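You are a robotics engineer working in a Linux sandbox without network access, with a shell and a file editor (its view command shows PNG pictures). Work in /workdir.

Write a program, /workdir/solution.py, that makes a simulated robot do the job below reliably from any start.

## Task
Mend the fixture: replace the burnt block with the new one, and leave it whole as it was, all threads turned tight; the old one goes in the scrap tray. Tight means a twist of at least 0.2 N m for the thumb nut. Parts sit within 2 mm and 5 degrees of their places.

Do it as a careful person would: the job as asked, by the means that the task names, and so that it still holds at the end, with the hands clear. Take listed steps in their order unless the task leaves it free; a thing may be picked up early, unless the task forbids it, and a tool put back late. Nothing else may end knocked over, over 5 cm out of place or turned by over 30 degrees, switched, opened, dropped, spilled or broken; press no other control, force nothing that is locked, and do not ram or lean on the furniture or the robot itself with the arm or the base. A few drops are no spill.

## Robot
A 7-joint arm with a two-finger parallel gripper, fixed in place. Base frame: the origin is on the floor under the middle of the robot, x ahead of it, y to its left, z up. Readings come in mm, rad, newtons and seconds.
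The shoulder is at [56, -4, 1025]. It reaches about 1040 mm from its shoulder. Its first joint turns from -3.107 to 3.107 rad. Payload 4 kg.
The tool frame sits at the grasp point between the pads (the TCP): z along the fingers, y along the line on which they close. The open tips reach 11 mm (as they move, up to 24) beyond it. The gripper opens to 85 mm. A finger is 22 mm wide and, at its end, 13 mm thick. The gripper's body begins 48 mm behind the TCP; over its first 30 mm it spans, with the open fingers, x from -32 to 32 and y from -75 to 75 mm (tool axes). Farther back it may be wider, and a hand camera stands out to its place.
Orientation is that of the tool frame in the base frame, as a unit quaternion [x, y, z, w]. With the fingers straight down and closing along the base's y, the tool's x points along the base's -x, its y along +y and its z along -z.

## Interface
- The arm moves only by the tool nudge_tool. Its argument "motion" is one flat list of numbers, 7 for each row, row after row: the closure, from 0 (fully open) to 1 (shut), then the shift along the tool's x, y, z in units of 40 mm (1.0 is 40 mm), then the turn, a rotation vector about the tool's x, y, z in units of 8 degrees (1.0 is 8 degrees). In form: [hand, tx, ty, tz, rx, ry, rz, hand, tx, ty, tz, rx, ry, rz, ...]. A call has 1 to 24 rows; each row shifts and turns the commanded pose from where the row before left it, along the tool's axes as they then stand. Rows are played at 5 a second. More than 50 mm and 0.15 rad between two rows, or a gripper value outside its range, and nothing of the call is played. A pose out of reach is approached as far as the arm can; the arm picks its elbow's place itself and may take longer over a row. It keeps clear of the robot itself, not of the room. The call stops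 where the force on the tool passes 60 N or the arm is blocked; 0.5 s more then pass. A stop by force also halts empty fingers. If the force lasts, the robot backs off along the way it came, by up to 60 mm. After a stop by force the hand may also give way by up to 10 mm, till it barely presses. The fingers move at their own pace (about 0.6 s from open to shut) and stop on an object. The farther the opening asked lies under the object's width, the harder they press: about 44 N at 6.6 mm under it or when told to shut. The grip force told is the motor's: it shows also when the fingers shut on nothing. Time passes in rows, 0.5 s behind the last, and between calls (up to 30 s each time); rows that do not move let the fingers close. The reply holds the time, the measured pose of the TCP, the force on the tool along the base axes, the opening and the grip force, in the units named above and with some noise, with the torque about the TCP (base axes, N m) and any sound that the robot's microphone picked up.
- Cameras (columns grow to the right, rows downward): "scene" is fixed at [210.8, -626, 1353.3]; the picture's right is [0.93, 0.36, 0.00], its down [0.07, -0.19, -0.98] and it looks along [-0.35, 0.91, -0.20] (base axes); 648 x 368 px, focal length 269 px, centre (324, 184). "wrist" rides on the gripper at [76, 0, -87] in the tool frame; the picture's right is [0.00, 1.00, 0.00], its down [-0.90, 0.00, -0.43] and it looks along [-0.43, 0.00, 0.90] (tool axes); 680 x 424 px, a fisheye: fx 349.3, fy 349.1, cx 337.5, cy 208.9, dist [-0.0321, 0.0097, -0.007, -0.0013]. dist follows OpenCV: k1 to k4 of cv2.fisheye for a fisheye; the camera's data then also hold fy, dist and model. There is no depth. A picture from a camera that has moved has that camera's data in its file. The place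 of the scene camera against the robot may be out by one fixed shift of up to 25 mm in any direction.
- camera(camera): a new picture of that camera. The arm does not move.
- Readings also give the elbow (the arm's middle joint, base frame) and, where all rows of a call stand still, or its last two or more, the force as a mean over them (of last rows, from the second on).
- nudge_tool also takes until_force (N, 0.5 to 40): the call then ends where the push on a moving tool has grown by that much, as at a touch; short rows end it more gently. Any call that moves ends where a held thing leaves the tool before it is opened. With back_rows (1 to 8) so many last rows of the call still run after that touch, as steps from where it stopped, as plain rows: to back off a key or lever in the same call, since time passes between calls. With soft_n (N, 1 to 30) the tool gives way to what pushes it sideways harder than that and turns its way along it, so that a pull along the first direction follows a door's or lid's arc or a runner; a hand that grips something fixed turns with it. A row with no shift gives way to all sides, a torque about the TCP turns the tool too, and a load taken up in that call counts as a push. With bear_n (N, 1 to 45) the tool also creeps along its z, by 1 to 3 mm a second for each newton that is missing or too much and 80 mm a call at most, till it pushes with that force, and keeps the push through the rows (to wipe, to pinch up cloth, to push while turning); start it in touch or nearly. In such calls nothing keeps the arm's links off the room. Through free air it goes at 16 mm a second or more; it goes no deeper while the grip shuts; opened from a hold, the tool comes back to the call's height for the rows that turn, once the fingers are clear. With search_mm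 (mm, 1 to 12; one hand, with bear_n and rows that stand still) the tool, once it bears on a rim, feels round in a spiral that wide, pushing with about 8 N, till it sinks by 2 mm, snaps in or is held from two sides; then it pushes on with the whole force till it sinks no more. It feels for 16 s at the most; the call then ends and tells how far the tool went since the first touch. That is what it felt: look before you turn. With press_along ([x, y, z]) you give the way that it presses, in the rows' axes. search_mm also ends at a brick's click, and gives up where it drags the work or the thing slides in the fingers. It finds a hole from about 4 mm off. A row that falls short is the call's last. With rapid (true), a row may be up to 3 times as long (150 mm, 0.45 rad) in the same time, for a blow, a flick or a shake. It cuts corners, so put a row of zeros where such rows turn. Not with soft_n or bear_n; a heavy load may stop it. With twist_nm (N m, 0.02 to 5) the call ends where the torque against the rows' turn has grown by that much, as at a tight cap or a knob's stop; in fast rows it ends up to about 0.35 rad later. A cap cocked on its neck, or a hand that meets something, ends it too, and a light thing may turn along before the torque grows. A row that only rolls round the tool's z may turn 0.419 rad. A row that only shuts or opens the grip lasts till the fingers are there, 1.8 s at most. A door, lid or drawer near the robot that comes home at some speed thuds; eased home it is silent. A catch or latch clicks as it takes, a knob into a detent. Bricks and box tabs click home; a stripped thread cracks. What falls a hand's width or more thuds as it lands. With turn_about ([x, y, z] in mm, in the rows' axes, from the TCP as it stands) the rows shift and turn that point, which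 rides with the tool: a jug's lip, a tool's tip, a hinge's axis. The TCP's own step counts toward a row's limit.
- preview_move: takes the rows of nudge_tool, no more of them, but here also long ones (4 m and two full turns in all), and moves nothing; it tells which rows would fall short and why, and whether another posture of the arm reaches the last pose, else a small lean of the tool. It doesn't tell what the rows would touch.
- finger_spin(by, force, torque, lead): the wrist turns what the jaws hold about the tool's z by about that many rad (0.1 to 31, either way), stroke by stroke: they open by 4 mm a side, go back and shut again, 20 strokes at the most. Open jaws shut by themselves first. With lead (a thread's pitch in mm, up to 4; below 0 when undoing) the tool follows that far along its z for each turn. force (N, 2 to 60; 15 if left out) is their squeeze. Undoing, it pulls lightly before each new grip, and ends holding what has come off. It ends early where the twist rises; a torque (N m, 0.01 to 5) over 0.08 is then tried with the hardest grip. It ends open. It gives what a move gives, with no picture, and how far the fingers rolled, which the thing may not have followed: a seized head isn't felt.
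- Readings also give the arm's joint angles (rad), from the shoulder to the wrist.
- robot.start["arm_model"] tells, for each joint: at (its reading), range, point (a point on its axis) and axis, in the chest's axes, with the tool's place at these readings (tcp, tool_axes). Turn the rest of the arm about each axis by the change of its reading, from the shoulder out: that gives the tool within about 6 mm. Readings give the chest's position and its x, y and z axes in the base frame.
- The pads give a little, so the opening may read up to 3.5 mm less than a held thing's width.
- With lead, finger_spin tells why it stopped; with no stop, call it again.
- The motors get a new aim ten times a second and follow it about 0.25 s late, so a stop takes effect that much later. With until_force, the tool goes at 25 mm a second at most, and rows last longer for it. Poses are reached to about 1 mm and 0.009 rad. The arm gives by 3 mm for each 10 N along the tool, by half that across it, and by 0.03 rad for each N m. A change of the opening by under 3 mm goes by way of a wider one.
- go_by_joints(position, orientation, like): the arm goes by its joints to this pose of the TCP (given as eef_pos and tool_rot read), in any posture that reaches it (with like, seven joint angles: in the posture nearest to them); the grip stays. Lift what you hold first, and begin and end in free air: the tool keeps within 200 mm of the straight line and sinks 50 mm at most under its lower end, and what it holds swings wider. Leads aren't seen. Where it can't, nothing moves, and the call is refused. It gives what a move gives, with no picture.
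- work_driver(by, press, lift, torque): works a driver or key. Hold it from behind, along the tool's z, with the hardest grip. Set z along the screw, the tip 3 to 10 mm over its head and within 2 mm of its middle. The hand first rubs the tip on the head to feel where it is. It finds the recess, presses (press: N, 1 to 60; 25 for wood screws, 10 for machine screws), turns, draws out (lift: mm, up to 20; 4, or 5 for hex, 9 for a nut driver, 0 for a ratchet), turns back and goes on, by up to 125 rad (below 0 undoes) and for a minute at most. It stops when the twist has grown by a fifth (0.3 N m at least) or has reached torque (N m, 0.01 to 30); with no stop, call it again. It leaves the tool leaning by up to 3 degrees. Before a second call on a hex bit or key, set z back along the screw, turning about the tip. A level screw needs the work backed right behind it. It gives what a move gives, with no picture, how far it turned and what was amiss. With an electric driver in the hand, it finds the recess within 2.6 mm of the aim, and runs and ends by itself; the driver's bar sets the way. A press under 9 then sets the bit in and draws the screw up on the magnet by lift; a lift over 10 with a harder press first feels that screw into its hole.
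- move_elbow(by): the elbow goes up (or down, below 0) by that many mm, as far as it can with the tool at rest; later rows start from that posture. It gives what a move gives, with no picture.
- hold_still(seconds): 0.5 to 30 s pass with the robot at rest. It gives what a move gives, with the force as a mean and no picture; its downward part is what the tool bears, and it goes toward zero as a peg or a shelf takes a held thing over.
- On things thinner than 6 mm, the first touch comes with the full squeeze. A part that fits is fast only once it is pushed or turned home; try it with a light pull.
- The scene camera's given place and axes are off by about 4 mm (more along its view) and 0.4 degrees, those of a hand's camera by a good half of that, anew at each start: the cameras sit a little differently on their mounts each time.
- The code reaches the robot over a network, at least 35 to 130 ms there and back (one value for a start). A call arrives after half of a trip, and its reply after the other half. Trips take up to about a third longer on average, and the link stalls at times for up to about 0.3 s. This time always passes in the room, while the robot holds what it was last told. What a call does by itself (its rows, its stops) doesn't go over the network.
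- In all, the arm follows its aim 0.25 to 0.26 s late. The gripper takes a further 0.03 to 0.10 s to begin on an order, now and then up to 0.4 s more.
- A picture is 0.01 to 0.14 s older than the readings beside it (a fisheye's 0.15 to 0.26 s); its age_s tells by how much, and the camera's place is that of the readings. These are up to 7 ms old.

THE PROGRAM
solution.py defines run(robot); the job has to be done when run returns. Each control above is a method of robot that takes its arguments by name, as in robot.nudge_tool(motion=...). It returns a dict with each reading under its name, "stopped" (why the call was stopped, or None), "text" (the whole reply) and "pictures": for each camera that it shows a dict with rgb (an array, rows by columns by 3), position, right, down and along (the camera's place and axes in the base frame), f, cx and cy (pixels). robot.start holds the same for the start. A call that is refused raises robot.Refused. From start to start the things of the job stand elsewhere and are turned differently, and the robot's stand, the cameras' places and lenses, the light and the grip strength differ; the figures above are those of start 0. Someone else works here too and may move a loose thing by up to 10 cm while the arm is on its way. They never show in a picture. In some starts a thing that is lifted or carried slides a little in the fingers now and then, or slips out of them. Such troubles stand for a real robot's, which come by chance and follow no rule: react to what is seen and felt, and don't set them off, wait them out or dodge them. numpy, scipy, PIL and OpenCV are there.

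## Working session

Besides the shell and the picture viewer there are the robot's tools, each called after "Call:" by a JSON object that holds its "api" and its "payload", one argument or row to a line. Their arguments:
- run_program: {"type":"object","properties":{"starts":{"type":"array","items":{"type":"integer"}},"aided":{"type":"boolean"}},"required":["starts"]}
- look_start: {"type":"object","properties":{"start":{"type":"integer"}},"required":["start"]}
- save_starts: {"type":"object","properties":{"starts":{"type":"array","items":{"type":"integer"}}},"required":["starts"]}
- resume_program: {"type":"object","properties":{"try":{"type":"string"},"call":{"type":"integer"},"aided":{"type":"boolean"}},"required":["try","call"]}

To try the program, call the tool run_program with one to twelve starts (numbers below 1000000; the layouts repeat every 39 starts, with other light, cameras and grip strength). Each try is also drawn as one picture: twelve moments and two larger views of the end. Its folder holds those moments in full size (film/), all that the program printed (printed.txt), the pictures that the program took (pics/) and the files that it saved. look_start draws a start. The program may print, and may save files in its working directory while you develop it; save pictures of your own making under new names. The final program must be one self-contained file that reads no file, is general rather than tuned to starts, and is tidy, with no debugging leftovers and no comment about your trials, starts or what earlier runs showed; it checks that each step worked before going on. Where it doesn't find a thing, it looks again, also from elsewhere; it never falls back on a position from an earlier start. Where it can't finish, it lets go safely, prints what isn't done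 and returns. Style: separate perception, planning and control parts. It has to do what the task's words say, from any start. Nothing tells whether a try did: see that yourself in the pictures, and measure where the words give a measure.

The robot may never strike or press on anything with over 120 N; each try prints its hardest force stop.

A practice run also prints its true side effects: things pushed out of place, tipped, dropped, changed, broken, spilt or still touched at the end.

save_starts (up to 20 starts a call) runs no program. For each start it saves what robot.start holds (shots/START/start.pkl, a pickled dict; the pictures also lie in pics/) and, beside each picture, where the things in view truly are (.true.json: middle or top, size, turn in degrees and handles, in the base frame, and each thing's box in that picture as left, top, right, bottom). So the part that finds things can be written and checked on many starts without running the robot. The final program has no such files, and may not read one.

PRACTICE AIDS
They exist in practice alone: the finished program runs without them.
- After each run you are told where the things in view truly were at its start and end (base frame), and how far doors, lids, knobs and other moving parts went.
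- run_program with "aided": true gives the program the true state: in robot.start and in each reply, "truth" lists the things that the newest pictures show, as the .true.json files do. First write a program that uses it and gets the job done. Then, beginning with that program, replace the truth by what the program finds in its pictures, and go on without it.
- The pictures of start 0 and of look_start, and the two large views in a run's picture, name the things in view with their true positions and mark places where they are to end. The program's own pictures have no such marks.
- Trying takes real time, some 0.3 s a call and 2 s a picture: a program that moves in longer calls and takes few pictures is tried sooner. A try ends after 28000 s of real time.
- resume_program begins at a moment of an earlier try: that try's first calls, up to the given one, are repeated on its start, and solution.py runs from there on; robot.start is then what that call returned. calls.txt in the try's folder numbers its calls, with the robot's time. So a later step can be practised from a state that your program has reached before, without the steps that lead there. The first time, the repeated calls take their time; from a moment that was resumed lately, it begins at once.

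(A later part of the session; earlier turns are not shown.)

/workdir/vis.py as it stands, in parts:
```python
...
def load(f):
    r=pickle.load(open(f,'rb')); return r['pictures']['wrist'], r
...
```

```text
   truth [('new b', -196.6, 499.2, 763.0, 145.0, 0), ('clamp', -330.2, 522.6, 795.0, -45.0, 0), ('thumb', -376.2, 523.3, 807.0, -45.0, 0), ('thumb', -284.3, 523.3, 807.0, -45.0, 0), ('burnt', -330.2, 522.6, 798.0, -45.0, 0)]
TRUTH [136.47160876900367, 603.162084352125, 0.0] [{'name': 'new block', 'centre': [214.0, 492.0, 763.0], 'size': [52.0, 22.0, 26.0], 'yaw': 145.0, 'tilt': 0, 'foot_top_z': [750.0, 776.0]}, {'name': 'clamp plate', 'centre': [136.0, 603.0, 795.0], 'size': [120.0, 36.0, 8.0], 'yaw': -45.0, 'tilt': 0, 'foot_top_z': [791.0, 799.0]}, {'name': 'thumb nut', 'centre': [104.0, 636.0, 807.0], 'size': [27.0, 27.0, 17.0], 'yaw': -45.0, 'tilt': 0, 'foot_top_z': [799.0, 816.0]}, {'name': 'thumb nut', 'centre': [169.0, 571.0, 807.0], 'size': [27.0, 27.0, 17.0], 'yaw': -45.0, 'tilt': 0, 'foot_top_z': [799.0, 816.0]}, {'name': 'burnt block', 'centre': [136.0, 603.0, 798.0], 'size': [52.0, 22.0, 26.0], 'yaw': -45.0, 'tilt': 0, 'foot_top_z': [785.0, 811.0]}, {'name': 'scrap tray', 'top': [373.0, 469.0, 754.0], 'size': [114.0, 144.0], 'yaw': -56.0}, {'name': 'scrap tray', 'centre': [373.0, 469.0, 765.0], 'size': [120.0, 150.0, 30.0], 'yaw': -56.0, 'tilt': 0, 'foot_top_z': [750.0, 780.0]}]

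start 46: the program ran to its end; ended at 33 s after 26 calls; force stops 0; side effects: none; picture: runs/010_start46/film.png
truly, at the start (base frame, mm): new block middle [437.0, 519.0, 763.0], turned 58.0 degrees; clamp plate middle [243.0, 568.0, 795.0], turned -45.0 degrees; thumb nut middle [210.0, 600.0, 807.0], turned -45.0 degrees; thumb nut middle [275.0, 535.0, 807.0], turned -45.0 degrees; burnt block middle [243.0, 568.0, 798.0], turned -45.0 degrees; scrap tray top [497.0, 381.0, 754.0], turned -42.0 degrees; scrap tray middle [497.0, 381.0, 765.0], turned -42.0 degrees
truly, at the end (base frame, mm): new block middle [437.0, 519.0, 763.0], turned 58.0 degrees; clamp plate middle [243.0, 568.0, 795.0], turned -45.0 degrees; thumb nut middle [210.0, 600.0, 807.0], turned -45.0 degrees; thumb nut middle [275.0, 535.0, 807.0], turned -45.0 degrees; burnt block middle [243.0, 568.0, 798.0], turned -45.0 degrees; scrap tray top [497.0, 381.0, 754.0], turned -42.0 degrees; scrap tray middle [497.0, 381.0, 765.0], turned -42.0 degrees
truth [('new b', -58.0, 676.0, 763.0, 58.0, 0), ('clamp', -229.8, 573.5, 795.0, -45.0, 0), ('thumb', -275.8, 572.8, 807.0, -45.0, 0), ('thumb', -183.8, 572.8, 807.0, -45.0, 0), ('burnt', -229.8, 573.5, 798.0, -45.0, 0)]
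turn -90 t=18.0 uvz=(-210.8,578.5,859.6) yaw=-135.0 tilt=[1.5 1.1] F=[0.8, -1.3, -1.0] M=[0.04, 0.01, 0.0] gap=85.1 gf=0.1 q7=-1.426 
   truth [('new b', -58.0, 676.0, 763.0, 58.0, 0), ('clamp', -229.8, 573.5, 795.0, -45.0, 0), ('thumb', -275.8, 572.8, 807.0, -45.0, 0), ('thumb', -183.8, 572.8, 807.0, -45.0, 0), ('burnt', -229.8, 573.5, 798.0, -45.0, 0)]
   truth [('new b', -58.0, 676.0, 763.0, 58.0, 0), ('clamp', -229.8, 573.5, 795.0, -45.0, 0), ('thumb', -275.8, 572.8, 807.0, -45.0, 0), ('thumb', -183.8, 572.8, 807.0, -45.0, 0), ('burnt', -229.8, 573.5, 798.0, -45.0, 0)]
turn -45 t=24.1 uvz=(-210.1,577.9,859.5) yaw=179.8 tilt=[1.3 1. ] F=[0.6, -0.4, 0.0] M=[-0.04, 0.01, 0.01] gap=85.1 gf=0.1 q7=-2.152 
   truth [('new b', -58.0, 676.0, 763.0, 58.0, 0), ('clamp', -229.8, 573.5, 795.0, -45.0, 0), ('thumb', -275.8, 572.8, 807.0, -45.0, 0), ('thumb', -183.8, 572.8, 807.0, -45.0, 0), ('burnt', -229.8, 573.5, 798.0, -45.0, 0)]
turn 135 t=29.1 uvz=(-210.4,577.8,898.4) yaw=-45.0 tilt=[1.4 1.2] F=[-0.2, 0.1, -0.4] M=[-0.01, -0.03, -0.01] gap=85.1 gf=0.0 q7=-0.646 
   truth [('new b', -58.0, 676.0, 763.0, 58.0, 0), ('clamp', -229.8, 573.5, 795.0, -45.0, 0), ('thumb', -275.8, 572.8, 807.0, -45.0, 0), ('thumb', -183.8, 572.8, 807.0, -45.0, 0), ('burnt', -229.8, 573.5, 798.0, -45.0, 0)]
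TRUTH [242.5376259469858, 567.8067452927976, 0.0] [{'name': 'new block', 'centre': [437.0, 519.0, 763.0], 'size': [52.0, 22.0, 26.0], 'yaw': 58.0, 'tilt': 0, 'foot_top_z': [750.0, 776.0]}, {'name': 'clamp plate', 'centre': [243.0, 568.0, 795.0], 'size': [120.0, 36.0, 8.0], 'yaw': -45.0, 'tilt': 0, 'foot_top_z': [791.0, 799.0]}, {'name': 'thumb nut', 'centre': [210.0, 600.0, 807.0], 'size': [27.0, 27.0, 17.0], 'yaw': -45.0, 'tilt': 0, 'foot_top_z': [799.0, 816.0]}, {'name': 'thumb nut', 'centre': [275.0, 535.0, 807.0], 'size': [27.0, 27.0, 17.0], 'yaw': -45.0, 'tilt': 0, 'foot_top_z': [799.0, 816.0]}, {'name': 'burnt block', 'centre': [243.0, 568.0, 798.0], 'size': [52.0, 22.0, 26.0], 'yaw': -45.0, 'tilt': 0, 'foot_top_z': [785.0, 811.0]}, {'name': 'scrap tray', 'top': [497.0, 381.0, 754.0], 'size': [114.0, 144.0], 'yaw': -42.0}, {'name': 'scrap tray', 'centre': [497.0, 381.0, 765.0], 'size': [120.0, 150.0, 30.0], 'yaw': -42.0, 'tilt': 0, 'foot_top_z': [750.0, 780.0]}]

start 47: the program ran to its end; ended at 34 s after 26 calls; force stops 0; side effects: none; picture: runs/010_start47/film.png
truly, at the start (base frame, mm): new block middle [478.0, 590.0, 763.0], turned -61.0 degrees; clamp plate middle [278.0, 603.0, 795.0], turned -45.0 degrees; thumb nut middle [245.0, 636.0, 807.0], turned -45.0 degrees; thumb nut middle [310.0, 571.0, 807.0], turned -45.0 degrees; burnt block middle [278.0, 603.0, 798.0], turned -45.0 degrees; scrap tray top [568.0, 430.0, 754.0], turned -27.0 degrees
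truly, at the end (base frame, mm): new block middle [478.0, 590.0, 763.0], turned -61.0 degrees; clamp plate middle [278.0, 603.0, 795.0], turned -45.0 degrees; thumb nut middle [245.0, 636.0, 807.0], turned -45.0 degrees; thumb nut middle [310.0, 571.0, 807.0], turned -45.0 degrees; burnt block middle [278.0, 603.0, 798.0], turned -45.0 degrees; scrap tray top [568.0, 430.0, 754.0], turned -27.0 degrees; scrap tray middle [568.0, 430.0, 765.0], turned -27.0 degrees
0), ('thumb', -276.5, 623.0, 807.0, -45.0, 0), ('thumb', -184.6, 623.0, 807.0, -45.0, 0), ('burnt', -229.8, 623.0, 798.0, -45.0, 0)]
   truth [('new b', -79.2, 755.2, 763.0, -61.0, 0), ('clamp', -229.8, 623.0, 795.0, -45.0, 0), ('thumb', -276.5, 623.0, 807.0, -45.0, 0), ('thumb', -184.6, 623.0, 807.0, -45.0, 0), ('burnt', -229.8, 623.0, 798.0, -45.0, 0)]
turn -90 t=19.5 uvz=(-244.5,561.4,862.0) yaw=-135.3 tilt=[-0.1  0.6] F=[0.3, 0.9, 0.6] M=[-0.01, 0.01, 0.01] gap=85.3 gf=0.1 q7=-1.546 
   truth [('new b', -79.2, 755.2, 763.0, -61.0, 0), ('clamp', -229.8, 623.0, 795.0, -45.0, 0), ('thumb', -276.5, 623.0, 807.0, -45.0, 0), ('thumb', -184.6, 623.0, 807.0, -45.0, 0), ('burnt', -229.8, 623.0, 798.0, -45.0, 0)]
   truth [('new b', -79.2, 755.2, 763.0, -61.0, 0), ('clamp', -229.8, 623.0, 795.0, -45.0, 0), ('thumb', -276.5, 623.0, 807.0, -45.0, 0), ('thumb', -184.6, 623.0, 807.0, -45.0, 0), ('burnt', -229.8, 623.0, 798.0, -45.0, 0)]
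turn -45 t=25.4 uvz=(-243.3,561.9,861.4) yaw=179.7 tilt=[-0.1  0.4] F=[-0.3, 0.5, -0.2] M=[0.04, -0.01, 0.01] gap=85.3 gf=0.1 q7=-2.271 
   truth [('new b', -79.2, 755.2, 763.0, -61.0, 0), ('clamp', -229.8, 623.0, 795.0, -45.0, 0), ('thumb', -276.5, 623.0, 807.0, -45.0, 0), ('thumb', -184.6, 623.0, 807.0, -45.0, 0), ('burnt', -229.8, 623.0, 798.0, -45.0, 0)]
turn 135 t=30.2 uvz=(-243.1,562.0,901.7) yaw=-44.8 tilt=[0.1 0.3] F=[0.2, 0.3, 0.2] M=[0.01, -0.02, 0.0] gap=85.3 gf=0.1 q7=-0.763 
   truth [('new b', -79.2, 755.2, 763.0, -61.0, 0), ('clamp', -229.8, 623.0, 795.0, -45.0, 0), ('thumb', -276.5, 623.0, 807.0, -45.0, 0), ('thumb', -184.6, 623.0, 807.0, -45.0, 0), ('burnt', -229.8, 623.0, 798.0, -45.0, 0)]
TRUTH [277.89296500631315, 603.162084352125, 0.0] [{'name': 'new block', 'centre': [478.0, 590.0, 763.0], 'size': [52.0, 22.0, 26.0], 'yaw': -61.0, 'tilt': 0, 'foot_top_z': [750.0, 776.0]}, {'name': 'clamp plate', 'centre': [278.0, 603.0, 795.0], 'size': [120.0, 36.0, 8.0], 'yaw': -45.0, 'tilt': 0, 'foot_top_z': [791.0, 799.0]}, {'name': 'thumb nut', 'centre': [245.0, 636.0, 807.0], 'size': [27.0, 27.0, 17.0], 'yaw': -45.0, 'tilt': 0, 'foot_top_z': [799.0, 816.0]}, {'name': 'thumb nut', 'centre': [310.0, 571.0, 807.0], 'size': [27.0, 27.0, 17.0], 'yaw': -45.0, 'tilt': 0, 'foot_top_z': [799.0, 816.0]}, {'name': 'burnt block', 'centre': [278.0, 603.0, 798.0], 'size': [52.0, 22.0, 26.0], 'yaw': -45.0, 'tilt': 0, 'foot_top_z': [785.0, 811.0]}, {'name': 'scrap tray', 'top': [568.0, 430.0, 754.0], 'size': [114.0, 144.0], 'yaw': -27.0}]

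start 48: the program ran to its end; ended at 31 s after 26 calls; force stops 0; side effects: none; picture: runs/010_start48/film.png
truly, at the start (base frame, mm): new block middle [382.0, 349.0, 763.0], turned -154.0 degrees; clamp plate middle [278.0, 462.0, 795.0], turned -45.0 degrees; thumb nut middle [245.0, 494.0, 807.0], turned -45.0 degrees; thumb nut middle [310.0, 429.0, 807.0], turned -45.0 degrees; burnt block middle [278.0, 462.0, 798.0], turned -45.0 degrees; scrap tray top [514.0, 322.0, 754.0], turned -34.0 degrees; scrap tray middle [514.0, 322.0, 765.0], turned -34.0 degrees
truly, at the end (base frame, mm): new block middle [382.0, 349.0, 763.0], turned -154.0 degrees; clamp plate middle [278.0, 462.0, 795.0], turned -45.0 degrees; thumb nut middle [245.0, 494.0, 807.0], turned -45.0 degrees; thumb nut middle [310.0, 429.0, 807.0], turned -45.0 degrees; burnt block middle [278.0, 462.0, 798.0], turned -45.0 degrees; scrap tray top [514.0, 322.0, 754.0], turned -34.0 degrees; scrap tray middle [514.0, 322.0, 765.0], turned -34.0 degrees
 -84.1, 522.6, 807.0, -45.0, 0), ('burnt', -130.1, 523.3, 798.0, -45.0, 0)]
turn -90 t=16.2 uvz=(-129.9,563.6,860.6) yaw=-135.3 tilt=[ 0.1 -0. ] F=[0.4, 0.6, -0.9] M=[-0.02, -0.03, 0.01] gap=85.2 gf=0.1 q7=-1.304 
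   truth [('new b', 23.3, 516.9, 763.0, -154.0, 0), ('clamp', -130.1, 523.3, 795.0, -45.0, 0), ('thumb', -176.1, 522.6, 807.0, -45.0, 0), ('thumb', -84.1, 522.6, 807.0, -45.0, 0), ('burnt', -130.1, 523.3, 798.0, -45.0, 0)]
   truth [('new b', 23.3, 516.9, 763.0, -154.0, 0), ('clamp', -130.1, 523.3, 795.0, -45.0, 0), ('thumb', -176.1, 522.6, 807.0, -45.0, 0), ('thumb', -84.1, 522.6, 807.0, -45.0, 0), ('burnt', -130.1, 523.3, 798.0, -45.0, 0)]
turn -45 t=22.5 uvz=(-130.3,563.5,860.4) yaw=179.8 tilt=[-0.2 -0.1] F=[0.7, 0.4, -0.8] M=[-0.01, 0.03, -0.03] gap=85.2 gf=0.1 q7=-1.96 
   truth [('new b', 23.3, 516.9, 763.0, -154.0, 0), ('clamp', -130.1, 523.3, 795.0, -45.0, 0), ('thumb', -176.1, 522.6, 807.0, -45.0, 0), ('thumb', -84.1, 522.6, 807.0, -45.0, 0), ('burnt', -130.1, 523.3, 798.0, -45.0, 0)]
turn 135 t=27.6 uvz=(-130.1,563.0,899.8) yaw=-44.8 tilt=[ 0.3 -0. ] F=[0.6, 0.0, 0.4] M=[0.0, 0.01, 0.0] gap=85.2 gf=0.0 q7=-0.524 
   truth [('new b', 23.3, 516.9, 763.0, -154.0, 0), ('clamp', -130.1, 523.3, 795.0, -45.0, 0), ('thumb', -176.1, 522.6, 807.0, -45.0, 0), ('thumb', -84.1, 522.6, 807.0, -45.0, 0), ('burnt', -130.1, 523.3, 798.0, -45.0, 0)]
TRUTH [277.89296500631315, 461.7407281148155, 0.0] [{'name': 'new block', 'centre': [382.0, 349.0, 763.0], 'size': [52.0, 22.0, 26.0], 'yaw': -154.0, 'tilt': 0, 'foot_top_z': [750.0, 776.0]}, {'name': 'clamp plate', 'centre': [278.0, 462.0, 795.0], 'size': [120.0, 36.0, 8.0], 'yaw': -45.0, 'tilt': 0, 'foot_top_z': [791.0, 799.0]}, {'name': 'thumb nut', 'centre': [245.0, 494.0, 807.0], 'size': [27.0, 27.0, 17.0], 'yaw': -45.0, 'tilt': 0, 'foot_top_z': [799.0, 816.0]}, {'name': 'thumb nut', 'centre': [310.0, 429.0, 807.0], 'size': [27.0, 27.0, 17.0], 'yaw': -45.0, 'tilt': 0, 'foot_top_z': [799.0, 816.0]}, {'name': 'burnt block', 'centre':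 [278.0, 462.0, 798.0], 'size': [52.0, 22.0, 26.0], 'yaw': -45.0, 'tilt': 0, 'foot_top_z': [785.0, 811.0]}, {'name': 'scrap tray', 'top': [514.0, 322.0, 754.0], 'size': [114.0, 144.0], 'yaw': -34.0}, {'name': 'scrap tray', 'centre': [514.0, 322.0, 765.0], 'size': [120.0, 150.0, 30.0], 'yaw': -34.0, 'tilt': 0, 'foot_top_z': [750.0, 780.0]}, {'name': 'leaflet', 'centre': [85.0, 775.0, 883.0], 'size': [420.0, 193.0, 265.0], 'yaw': -32.0, 'tilt': 0, 'foot_top_z': [750.0, 1015.0]}]

start 49: the program ran to its end; ended at 33 s after 26 calls; force stops 0; side effects: none; picture: runs/010_start49/film.png
truly, at the start (base frame, mm): new block middle [370.0, 539.0, 763.0], turned 18.0 degrees; clamp plate middle [243.0, 639.0, 795.0], turned -45.0 degrees; thumb nut middle [210.0, 671.0, 807.0], turned -45.0 degrees; thumb nut middle [275.0, 606.0, 807.0], turned -45.0 degrees; burnt block middle [243.0, 639.0, 798.0], turned -45.0 degrees; scrap tray top [535.0, 481.0, 754.0], turned -35.0 degrees
truly, at the end (base frame, mm): new block middle [370.0, 539.0, 763.0], turned 18.0 degrees; clamp plate middle [243.0, 639.0, 795.0], turned -45.0 degrees; thumb nut middle [210.0, 671.0, 807.0], turned -45.0 degrees; thumb nut middle [275.0, 606.0, 807.0], turned -45.0 degrees; burnt block middle [243.0, 639.0, 798.0], turned -45.0 degrees; scrap tray top [535.0, 481.0, 754.0], turned -35.0 degrees; scrap tray middle [535.0, 481.0, 765.0], turned -35.0 degrees
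), ('thumb', -326.0, 623.0, 807.0, -45.0, 0), ('thumb', -234.1, 623.0, 807.0, -45.0, 0), ('burnt', -280.0, 623.7, 798.0, -45.0, 0)]
   truth [('new b', -119.5, 642.8, 763.0, 18.0, 0), ('clamp', -280.0, 623.7, 795.0, -45.0, 0), ('thumb', -326.0, 623.0, 807.0, -45.0, 0), ('thumb', -234.1, 623.0, 807.0, -45.0, 0), ('burnt', -280.0, 623.7, 798.0, -45.0, 0)]
turn -90 t=18.4 uvz=(-263.9,553.5,864.4) yaw=-135.2 tilt=[ 0.1 -0. ] F=[-0.4, -0.6, 0.1] M=[0.0, 0.0, -0.01] gap=85.3 gf=0.1 q7=-1.506 
   truth [('new b', -119.5, 642.8, 763.0, 18.0, 0), ('clamp', -280.0, 623.7, 795.0, -45.0, 0), ('thumb', -326.0, 623.0, 807.0, -45.0, 0), ('thumb', -234.1, 623.0, 807.0, -45.0, 0), ('burnt', -280.0, 623.7, 798.0, -45.0, 0)]
   truth [('new b', -119.5, 642.8, 763.0, 18.0, 0), ('clamp', -280.0, 623.7, 795.0, -45.0, 0), ('thumb', -326.0, 623.0, 807.0, -45.0, 0), ('thumb', -234.1, 623.0, 807.0, -45.0, 0), ('burnt', -280.0, 623.7, 798.0, -45.0, 0)]
turn -45 t=24.4 uvz=(-262.8,554.1,863.9) yaw=179.8 tilt=[-0.1  0.2] F=[0.9, -0.8, 0.0] M=[-0.01, 0.0, 0.02] gap=85.3 gf=0.1 q7=-2.246 
   truth [('new b', -119.5, 642.8, 763.0, 18.0, 0), ('clamp', -280.0, 623.7, 795.0, -45.0, 0), ('thumb', -326.0, 623.0, 807.0, -45.0, 0), ('thumb', -234.1, 623.0, 807.0, -45.0, 0), ('burnt', -280.0, 623.7, 798.0, -45.0, 0)]
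turn 135 t=29.2 uvz=(-262.5,554.4,904.1) yaw=-45.0 tilt=[ 0.3 -0. ] F=[0.2, -0.1, 0.3] M=[-0.02, 0.02, 0.01] gap=85.3 gf=0.1 q7=-0.672 
   truth [('new b', -119.5, 642.8, 763.0, 18.0, 0), ('clamp', -280.0, 623.7, 795.0, -45.0, 0), ('thumb', -326.0, 623.0, 807.0, -45.0, 0), ('thumb', -234.1, 623.0, 807.0, -45.0, 0), ('burnt', -280.0, 623.7, 798.0, -45.0, 0)]
TRUTH [242.5376259469858, 638.5174234114523, 0.0] [{'name': 'new block', 'centre': [370.0, 539.0, 763.0], 'size': [52.0, 22.0, 26.0], 'yaw': 18.0, 'tilt': 0, 'foot_top_z': [750.0, 776.0]}, {'name': 'clamp plate', 'centre': [243.0, 639.0, 795.0], 'size': [120.0, 36.0, 8.0], 'yaw': -45.0, 'tilt': 0, 'foot_top_z': [791.0, 799.0]}, {'name': 'thumb nut', 'centre': [210.0, 671.0, 807.0], 'size': [27.0, 27.0, 17.0], 'yaw': -45.0, 'tilt': 0, 'foot_top_z': [799.0, 816.0]}, {'name': 'thumb nut', 'centre': [275.0, 606.0, 807.0], 'size': [27.0, 27.0, 17.0], 'yaw': -45.0, 'tilt': 0, 'foot_top_z': [799.0, 816.0]}, {'name': 'burnt block', 'centre': [243.0, 639.0, 798.0], 'size': [52.0, 22.0, 26.0], 'yaw': -45.0, 'tilt': 0, 'foot_top_z': [785.0, 811.0]}, {'name': 'scrap tray', 'top': [535.0, 481.0, 754.0], 'size': [114.0, 144.0], 'yaw': -35.0}]

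start 50: the program ran to its end; ended at 31 s after 26 calls; force stops 0; side effects: none; picture: runs/010_start50/film.png
truly, at the start (base frame, mm): new block middle [413.0, 580.0, 763.0], turned -36.0 degrees; clamp plate middle [243.0, 639.0, 795.0], turned -45.0 degrees; thumb nut middle [210.0, 671.0, 807.0], turned -45.0 degrees; thumb nut middle [275.0, 606.0, 807.0], turned -45.0 degrees; burnt block middle [243.0, 639.0, 798.0], turned -45.0 degrees; scrap tray top [486.0, 464.0, 754.0], turned -42.0 degrees; scrap tray middle [486.0, 464.0, 765.0], turned -42.0 degrees
truly, at the end (base frame, mm): new block middle [413.0, 580.0, 763.0], turned -36.0 degrees; clamp plate middle [243.0, 639.0, 795.0], turned -45.0 degrees; thumb nut middle [210.0, 671.0, 807.0], turned -45.0 degrees; thumb nut middle [275.0, 606.0, 807.0], turned -45.0 degrees; burnt block middle [243.0, 639.0, 798.0], turned -45.0 degrees; scrap tray top [486.0, 464.0, 754.0], turned -42.0 degrees; scrap tray middle [486.0, 464.0, 765.0], turned -42.0 degrees
 b', -118.1, 702.2, 763.0, -36.0, 0), ('clamp', -280.0, 623.7, 795.0, -45.0, 0), ('thumb', -326.0, 623.0, 807.0, -45.0, 0), ('thumb', -234.1, 623.0, 807.0, -45.0, 0), ('burnt', -280.0, 623.7, 798.0, -45.0, 0)]
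turn -90 t=17.5 uvz=(-143.4,602.5,859.5) yaw=-135.2 tilt=[1.3 1.6] F=[0.6, 0.3, -0.3] M=[-0.04, 0.0, -0.01] gap=85.0 gf=0.1 q7=-1.302 
   truth [('new b', -118.1, 702.2, 763.0, -36.0, 0), ('clamp', -280.0, 623.7, 795.0, -45.0, 0), ('thumb', -326.0, 623.0, 807.0, -45.0, 0), ('thumb', -234.1, 623.0, 807.0, -45.0, 0), ('burnt', -280.0, 623.7, 798.0, -45.0, 0)]
   truth [('new b', -118.1, 702.2, 763.0, -36.0, 0), ('clamp', -280.0, 623.7, 795.0, -45.0, 0), ('thumb', -326.0, 623.0, 807.0, -45.0, 0), ('thumb', -234.1, 623.0, 807.0, -45.0, 0), ('burnt', -280.0, 623.7, 798.0, -45.0, 0)]
turn -45 t=23.2 uvz=(-144.1,602.6,860.4) yaw=179.8 tilt=[1.6 1.5] F=[-0.8, 0.8, -0.3] M=[0.0, 0.03, -0.01] gap=85.0 gf=0.0 q7=-2.026 
   truth [('new b', -118.1, 702.2, 763.0, -36.0, 0), ('clamp', -280.0, 623.7, 795.0, -45.0, 0), ('thumb', -326.0, 623.0, 807.0, -45.0, 0), ('thumb', -234.1, 623.0, 807.0, -45.0, 0), ('burnt', -280.0, 623.7, 798.0, -45.0, 0)]
turn 135 t=27.8 uvz=(-143.0,601.5,900.8) yaw=-44.9 tilt=[1.2 1.5] F=[-1.1, -0.8, -0.1] M=[0.01, -0.04, -0.01] gap=85.0 gf=0.2 q7=-0.527 
   truth [('new b', -118.1, 702.2, 763.0, -36.0, 0), ('clamp', -280.0, 623.7, 795.0, -45.0, 0), ('thumb', -326.0, 623.0, 807.0, -45.0, 0), ('thumb', -234.1, 623.0, 807.0, -45.0, 0), ('burnt', -280.0, 623.7, 798.0, -45.0, 0)]
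TRUTH [242.5376259469858, 638.5174234114523, 0.0] [{'name': 'new block', 'centre': [413.0, 580.0, 763.0], 'size': [52.0, 22.0, 26.0], 'yaw': -36.0, 'tilt': 0, 'foot_top_z': [750.0, 776.0]}, {'name': 'clamp plate', 'centre': [243.0, 639.0, 795.0], 'size': [120.0, 36.0, 8.0], 'yaw': -45.0, 'tilt': 0, 'foot_top_z': [791.0, 799.0]}, {'name': 'thumb nut', 'centre': [210.0, 671.0, 807.0], 'size': [27.0, 27.0, 17.0], 'yaw': -45.0, 'tilt': 0, 'foot_top_z': [799.0, 816.0]}, {'name': 'thumb nut', 'centre': [275.0, 606.0, 807.0], 'size': [27.0, 27.0, 17.0], 'yaw': -45.0, 'tilt': 0, 'foot_top_z': [799.0, 816.0]}, {'name': 'burnt block', 'centre': [243.0, 639.0, 798.0], 'size': [52.0, 22.0, 26.0], 'yaw': -45.0, 'tilt': 0, 'foot_top_z': [785.0, 811.0]}, {'name': 'scrap tray', 'top': [486.0, 464.0, 754.0], 'size': [114.0, 144.0], 'yaw': -42.0}, {'name': 'scrap tray', 'centre': [486.0, 464.0, 765.0], 'size': [120.0, 150.0, 30.0], 'yaw': -42.0, 'tilt': 0, 'foot_top_z': [750.0, 780.0]}]
```

```bash
cd /workdir; ls runs
```

```text
003_start35
004_start35
005_start35
006_start35
007_start35
008_start35
009_start35
010_start39
010_start40
010_start41
010_start42
010_start43
010_start44
010_start45
010_start46
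010_start47
010_start48
010_start49
010_start50
```

```bash
cd /workdir && ls && cat dev/base.py && cat dev/p6.py && cat vis.py && cat shp.py
```

```text
dev
dump.py
mont.py
pics
runs
sh.py
shots
shp.py
solution.py
start0
vis.py
import numpy as np, cv2, pickle
from scipy.spatial.transform import Rotation as Rot
U=np.array([1,-1,0])/2**.5; V=np.array([1,1,0])/2**.5; Z=np.array([0,0,1.])
def down(yaw):
    a=np.radians(yaw); y=np.array([np.cos(a),np.sin(a),0]); z=np.array([0,0,-1.]); return np.column_stack([np.cross(y,z),y,z])
def exact(c):
    u=round((c@U+130)/50)*50-130; v=round((c@V-523)/50)*50+523
    return u*U+v*V
class Arm:
    def __init__(s,robot,grip=0.):
        s.r=robot; s.last=robot.start; s.grip=grip; s.n=0; s.sync()
    def sync(s): s.cp,s.cR=s.p,s.R
    @property
    def p(s): return np.array(s.last['eef_pos'],float)
    @property
    def R(s): return Rot.from_quat(s.last['tool_rot']).as_matrix()
    def rows(s,p1,R1,step=45.,turn=0.13,n=None):
        p0,R0=s.cp,s.cR
        rv=Rot.from_matrix(R0.T@R1).as_rotvec(); d=p1-p0
        if n is None: n=max(1,int(np.ceil(np.linalg.norm(d)/step)),int(np.ceil(np.linalg.norm(rv)/turn)))
        out=[];R=R0
        for i in range(n):
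            out.append([s.grip,*(R.T@d/n/40),*(rv/n/np.radians(8))]); R=R@Rot.from_rotvec(rv/n).as_matrix()
        s.cp,s.cR=p1,R1
        return out
    def play(s,rows,**k):
        for i in range(0,len(rows),24):
            s.last=s.r.nudge_tool(motion=[float(x) for r in rows[i:i+24] for x in r],**k)
            if s.last['stopped']: print('STOP',s.last['stopped'][:70]); s.sync(); break
        return s.last
    def rep(s,tag):
        l=s.last; R=s.R
        extra={k:v for k,v in l.items() if k not in ('stopped','text','t','eef_pos','tool_rot','wrist_force','moment','finger_gap','grip_force','joint angles','elbow',"joints allow a turn about the tool's z of",'chest position','chest axes','truth','pictures','arm_model') and not k.startswith('stopped in')}
        print(f"{tag} t={l['t']} uvz=({s.p@U:.1f},{s.p@V:.1f},{s.p[2]:.1f}) yaw={np.degrees(np.arctan2(R[1,1],R[0,1])):.1f} tilt={np.degrees(R[:2,2]).round(1)} F={l['wrist_force']} M={l['moment']} gap={l['finger_gap']} gf={l['grip_force']} q7={l['joint angles'][6]}",extra or '')
    def go(s,p,R=None,step=45.,turn=0.13,tag='go',**k):
        R=s.cR if R is None else R; p=np.array(p,float)
        s.play(s.rows(p,R,step,turn),**k); s.rep(tag)
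        return s.last
    def turn(s,deg,rise=0.,**k):
        n=int(np.ceil(abs(np.radians(deg))/0.41))
        s.cR=s.cR@Rot.from_euler('z',-deg,degrees=True).as_matrix(); s.cp=s.cp+Z*rise
        s.play([[s.grip,0,0,-rise/n/40,0,0,-deg/n/8]]*n,**k); s.rep(f'turn {deg}')
    def fine(s,p,R=None,tol=0.35,tries=12):
        R=s.cR if R is None else R; p=np.array(p,float)
        s.play(s.rows(p,R)+[[s.grip,0,0,0,0,0,0]])
        rng=np.random.default_rng(0)
        for i in range(tries):
            e=p-s.p; er=Rot.from_matrix(R@s.R.T).as_rotvec()
            if np.hypot(*e[:2])<tol and abs(e[2])<1.0 and np.linalg.norm(er)<0.007: break
            R1=Rot.from_rotvec(er*0.7).as_matrix()@s.cR if np.linalg.norm(er)>0.005 else s.cR
            s.play(s.rows(s.cp+0.6*e,R1)+[[s.grip,0,0,0,0,0,0]])
        s.cp,s.cR=p,R
        s.rep(f'fine[{i}] e={np.hypot(*(p-s.p)[:2]):.2f}')
    def hand(s,gap,n=1):
        s.grip=float(np.clip(1-gap/85.3,0,1)); s.play([[s.grip,0,0,0,0,0,0]]*n); s.rep(f'hand {gap}'); return s.last
    def spin(s,**k):
        s.last=s.r.finger_spin(**k); s.sync(); s.rep(f'spin {k}'); print('   stopped:',s.last['stopped']); return s.last
    def still(s,t=0.5):
        s.last=s.r.hold_still(seconds=t); return s.last
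    def look(s,name=None,cam='wrist'):
        r=s.r.camera(camera=cam); pic=r['pictures'][cam]
        s.n+=1
        r=dict(r); r['last']={k:v for k,v in s.last.items() if k!='pictures'}
        pickle.dump(r,open(f'v{s.n:02d}_{name}.pkl','wb'))
        s.truth=r.get('truth')
        if s.truth: print('   truth',[(t['name'][:5],round(float(np.array(t['centre'])@U),1),round(float(np.array(t['centre'])@V),1),t['centre'][2],t['yaw'],t['tilt']) for t in s.truth if 'centre' in t and t['name'] not in('leaflet','scrap tray')])
        return pic
def truth(rep,name):
    return [t for t in rep['truth'] if t['name']==name and 'centre' in t]
def run(robot):
    a=Arm(robot)
    c=exact(np.array(truth(robot.start,'clamp plate')[0]['centre']))
    def go(p,h,ty=0,tx=0):
        R=down(h-45)@Rot.from_euler('yx',[ty,tx],degrees=True).as_matrix()
        a.play(a.rows(np.array(p,float),R,step=48,turn=0.145)+[[a.grip,0,0,0,0,0,0]]*2)
    a.play(a.rows(a.p*[1,1,0]+Z*1100,a.cR))
    a.play(a.rows(c+V*80+Z*1090,a.cR)); a.turn(-135)
    go(c+V*80+Z*1090,0); a.look('over'); T=a.truth
    go(c+V*60+Z*980,0); a.look('cal')
    go(c+V*50+Z*860,0); a.look('cal')
    go(c+V*80+Z*870,0,ty=-20); a.look('cal')
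    go(c+V*40+Z*860,0); a.turn(-90)
    go(c+V*40+Z*860,-90); a.look('cal')
    go(c+V*20+Z*860,-90,tx=-20); a.look('cal')
    go(c+V*40+Z*860,-90);  a.turn(-45)
    go(c+V*40+Z*860,-135); a.look('cal')
    go(c+V*40+Z*900,-135); a.turn(135)
    b=[t for t in T if t['name']=='new block']
    if b:
        b=np.array(b[0]['centre'])*[1,1,0]
        if (b-c)@U>0:
            go(b+Z*900,0); go(b+Z*850,0); a.look('block')
    print('TRUTH',c.tolist(),T)
import numpy as np, cv2, pickle
from scipy.spatial.transform import Rotation as Rot
U=np.array([1,-1,0])/2**.5; V=np.array([1,1,0])/2**.5; Z=np.array([0,0,1.])
def load(f):
    r=pickle.load(open(f,'rb')); return r['pictures']['wrist'], r
def project(pic,P):
    A=np.array([pic['right'],pic['down'],pic['along']]); q=(np.asarray(P,float)-pic['position'])@A.T
    r=np.hypot(q[...,0],q[...,1]); th=np.arctan2(r,q[...,2]); k=pic['dist']
    t2=th*th; d=th*(1+t2*(k[0]+t2*(k[1]+t2*(k[2]+t2*k[3]))))/np.maximum(r,1e-9)
    return np.stack([pic['f']*d*q[...,0]+pic['cx'],pic['fy']*d*q[...,1]+pic['cy']],-1)
def rect(pic,o,ex,ey,w,h,res,grid=10):
    xs=np.arange(-w,w,1/res); ys=np.arange(h,-h,-1/res)
    P=o+xs[None,:,None]*ex+ys[:,None,None]*ey
    uv=project(pic,P).astype(np.float32)
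    im=cv2.remap(pic['rgb'],uv[...,0],uv[...,1],cv2.INTER_CUBIC)[...,::-1].copy()
    if grid:
        for x in range(-int(w//grid)*grid,int(w)+1,grid):
            for y in range(-int(h//grid)*grid,int(h)+1,grid):
                cv2.circle(im,(int(round((x+w)*res)),int(round((h-y)*res))),1 if (x%50 or y%50) else 3,(255,0,255),-1)
    return im
import sys, cv2, numpy as np, pickle
# usage: shp.py out cols scale [x0,y0,x1,y1] pkls...
out,cols,sc=sys.argv[1],int(sys.argv[2]),float(sys.argv[3]); fs=sys.argv[4:]; box=None
if ',' in fs[0]: box=list(map(int,fs[0].split(','))); fs=fs[1:]
ims=[]
for f in fs:
    im=pickle.load(open(f,'rb'))['pictures']['wrist']['rgb'][...,::-1] if f.endswith('pkl') else cv2.imread(f)
    if box: im=im[box[1]:box[3],box[0]:box[2]]
    im=cv2.resize(im,None,fx=sc,fy=sc,interpolation=cv2.INTER_CUBIC if sc>1 else cv2.INTER_AREA)
    cv2.putText(im,f.split('/')[-1],(5,20),0,0.6,(0,255,255),1); ims.append(im)
h=max(i.shape[0] for i in ims); w=max(i.shape[1] for i in ims)
o=np.zeros(((len(ims)+cols-1)//cols*h,cols*w,3),np.uint8)
for i,im in enumerate(ims): o[i//cols*h:i//cols*h+im.shape[0], i%cols*w:i%cols*w+im.shape[1]]=im
cv2.imwrite(out,o)
```

```bash
cd /workdir && ls runs/ && ls runs/010_start44 && cat runs/010_start44/printed.txt | cut -c1-400 | head -40 && cat runs/010_start44/calls.txt | cut -c1-200
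```

```text
003_start35
004_start35
005_start35
006_start35
007_start35
008_start35
009_start35
010_start39
010_start40
010_start41
010_start42
010_start43
010_start44
010_start45
010_start46
010_start47
010_start48
010_start49
010_start50
calls.txt
film
film.png
pics
printed.txt
solution.py
v01_over.pkl
v02_cal.pkl
v03_cal.pkl
v04_cal.pkl
v05_cal.pkl
v06_cal.pkl
v07_cal.pkl
v08_block.pkl
turn -135 t=6.5 uvz=(-244.2,603.7,1092.1) yaw=-45.2 tilt=[ 0.1 -0.1] F=[0.5, -0.6, 0.1] M=[0.01, 0.02, -0.02] gap=84.9 gf=0.0 q7=-0.424 
   truth [('new b', -104.7, 738.2, 763.0, -71.0, 0), ('clamp', -229.8, 623.0, 795.0, -45.0, 0), ('thumb', -276.5, 623.0, 807.0, -45.0, 0), ('thumb', -184.6, 623.0, 807.0, -45.0, 0), ('burnt', -229.8, 623.0, 798.0, -45.0, 0)]
   truth [('new b', -104.7, 738.2, 763.0, -71.0, 0), ('clamp', -229.8, 623.0, 795.0, -45.0, 0), ('thumb', -276.5, 623.0, 807.0, -45.0, 0), ('thumb', -184.6, 623.0, 807.0, -45.0, 0), ('burnt', -229.8, 623.0, 798.0, -45.0, 0)]
   truth [('new b', -104.7, 738.2, 763.0, -71.0, 0), ('clamp', -229.8, 623.0, 795.0, -45.0, 0), ('thumb', -276.5, 623.0, 807.0, -45.0, 0), ('thumb', -184.6, 623.0, 807.0, -45.0, 0), ('burnt', -229.8, 623.0, 798.0, -45.0, 0)]
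   truth [('new b', -104.7, 738.2, 763.0, -71.0, 0), ('clamp', -229.8, 623.0, 795.0, -45.0, 0), ('thumb', -276.5, 623.0, 807.0, -45.0, 0), ('thumb', -184.6, 623.0, 807.0, -45.0, 0), ('burnt', -229.8, 623.0, 798.0, -45.0, 0)]
turn -90 t=18.7 uvz=(-245.1,563.0,862.2) yaw=-135.0 tilt=[-0.   0.3] F=[-1.3, -0.5, 0.0] M=[0.0, -0.01, -0.04] gap=84.9 gf=0.1 q7=-1.482 
   truth [('new b', -104.7, 738.2, 763.0, -71.0, 0), ('clamp', -229.8, 623.0, 795.0, -45.0, 0), ('thumb', -276.5, 623.0, 807.0, -45.0, 0), ('thumb', -184.6, 623.0, 807.0, -45.0, 0), ('burnt', -229.8, 623.0, 798.0, -45.0, 0)]
   truth [('new b', -104.7, 738.2, 763.0, -71.0, 0), ('clamp', -229.8, 623.0, 795.0, -45.0, 0), ('thumb', -276.5, 623.0, 807.0, -45.0, 0), ('thumb', -184.6, 623.0, 807.0, -45.0, 0), ('burnt', -229.8, 623.0, 798.0, -45.0, 0)]
turn -45 t=24.5 uvz=(-245.3,562.9,862.3) yaw=179.8 tilt=[ 0.2 -0. ] F=[0.0, -0.3, -0.7] M=[-0.01, 0.03, 0.02] gap=84.9 gf=0.1 q7=-2.231 
   truth [('new b', -104.7, 738.2, 763.0, -71.0, 0), ('clamp', -229.8, 623.0, 795.0, -45.0, 0), ('thumb', -276.5, 623.0, 807.0, -45.0, 0), ('thumb', -184.6, 623.0, 807.0, -45.0, 0), ('burnt', -229.8, 623.0, 798.0, -45.0, 0)]
turn 135 t=29.3 uvz=(-244.4,563.1,901.8) yaw=-44.8 tilt=[-0.1 -0. ] F=[0.2, 1.0, 1.1] M=[0.0, -0.01, 0.03] gap=84.9 gf=0.1 q7=-0.667 
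   truth [('new b', -104.7, 738.2, 763.0, -71.0, 0), ('clamp', -229.8, 623.0, 795.0, -45.0, 0), ('thumb', -276.5, 623.0, 807.0, -45.0, 0), ('thumb', -184.6, 623.0, 807.0, -45.0, 0), ('burnt', -229.8, 623.0, 798.0, -45.0, 0)]
TRUTH [277.89296500631315, 603.162084352125, 0.0] [{'name': 'new block', 'centre': [448.0, 596.0, 763.0], 'size': [52.0, 22.0, 26.0], 'yaw': -71.0, 'tilt': 0, 'foot_top_z': [750.0, 776.0]}, {'name': 'clamp plate', 'centre': [278.0, 603.0, 795.0], 'size': [120.0, 36.0, 8.0], 'yaw': -45.0, 'tilt': 0, 'foot_top_z': [791.0, 799.0]}, {'name': 'thumb nut', 'centre': [245.0, 636.0, 807.0], 'size': [27.0,
1 0.8 s nudge_tool
2 3.6 s nudge_tool
3 6.5 s nudge_tool
4 7.7 s nudge_tool
5 7.7 s camera
6 9.6 s nudge_tool
7 9.7 s camera
8 11.2 s nudge_tool
9 11.3 s camera
10 14.5 s nudge_tool
11 14.6 s camera
12 16.8 s nudge_tool
13 18.7 s nudge_tool
14 19.8 s nudge_tool
15 19.9 s camera
16 21.5 s nudge_tool
17 21.6 s camera
18 23.1 s nudge_tool
19 24.5 s nudge_tool
20 25.7 s nudge_tool
21 25.7 s camera
22 26.9 s nudge_tool
23 29.3 s nudge_tool
24 31.1 s nudge_tool
25 32.5 s nudge_tool
26 32.5 s camera
```

```bash
cd /workdir && cat > /tmp/a.py <<'E'
import pickle,json,numpy as np,glob
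U=np.array([1,-1,0])/2**.5; V=np.array([1,1,0])/2**.5
s=pickle.load(open('shots/0/start.pkl','rb'))
print(s.keys()); print(s['arm_model'])
for i in range(39):
    s=pickle.load(open(f'shots/{i}/start.pkl','rb'))
    T={}
    for f in glob.glob(f'shots/{i}/pics/*.true.json'):
        j=json.load(open(f)); j=j if isinstance(j,list) else j.get('things',j)
        for t in j:
            if 'centre' in t: T[(t['name'],tuple(t['centre']))]=t
    am=s['arm_model']; J=am['joints'] if 'joints' in am else None
    sh=np.array(J[1]['point'])+s['chest position'] if J else None
    out=f"{i:2d} sh={np.round(sh)} "
    for (n,c),t in sorted(T.items()):
        if n in('thumb nut','new block','scrap tray'):
            out+=f"{n[:5]}:({np.array(c)@U:.0f},{np.array(c)@V:.0f}) r={np.hypot(*(np.array(c)-sh)[:2]):.0f} "
    print(out)
E
python3 /tmp/a.py
```

```text
dict_keys(['stopped', 'text', 't', 'eef_pos', 'tool_rot', 'wrist_force', 'moment', 'finger_gap', 'grip_force', 'joint angles', 'elbow', 'chest position', 'chest axes', 'pictures', 'arm_model'])
{'at': [-0.71297, 0.57596, -1.5043, 1.37951, 0.57997, 1.69437, 2.44364], 'range': [[-3.05433, 3.05433], [-2.19911, 2.19911], [-3.05433, 3.05433], [0.03491, 2.53073], [-3.05433, 3.05433], [-2.04204, 2.04204], [-3.05433, 3.05433]], 'point': [[60.0, 0.0, -128.4], [56.5, -4.1, 0.0], [139.0, -83.8, 176.4], [221.9, -155.0, 356.3], [376.7, -18.3, 385.6], [457.1, 49.3, 398.7], [457.1, 49.5, 231.3]], 'axis': [[0.0, 0.0, 1.0], [0.6541, 0.7564, 0.0], [-0.412, 0.3563, -0.8386], [-0.5894, 0.5977, 0.5435], [-0.7606, -0.6373, -0.1239], [-0.6423, 0.7665, -0.0004], [-0.0007, -0.0001, 1.0]], 'slides': [False, False, False, False, False, False, False], 'tcp': [457.2, 49.5, 89.2], 'tool_axes': [[-1.0, 0.0004, -0.0007], [0.0004, 1.0, 0.0001], [0.0007, 0.0001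, -1.0]]}AttributeError: 'NoneType' object has no attribute 'rint'

The above exception was the direct cause of the following exception:

Traceback (most recent call last):
  File "/tmp/a.py", line 14, in <module>
    out=f"{i:2d} sh={np.round(sh)} "
                     ~~~~~~~~^^^^
TypeError: loop of ufunc does not support argument 0 of type NoneType which has no callable rint method
```

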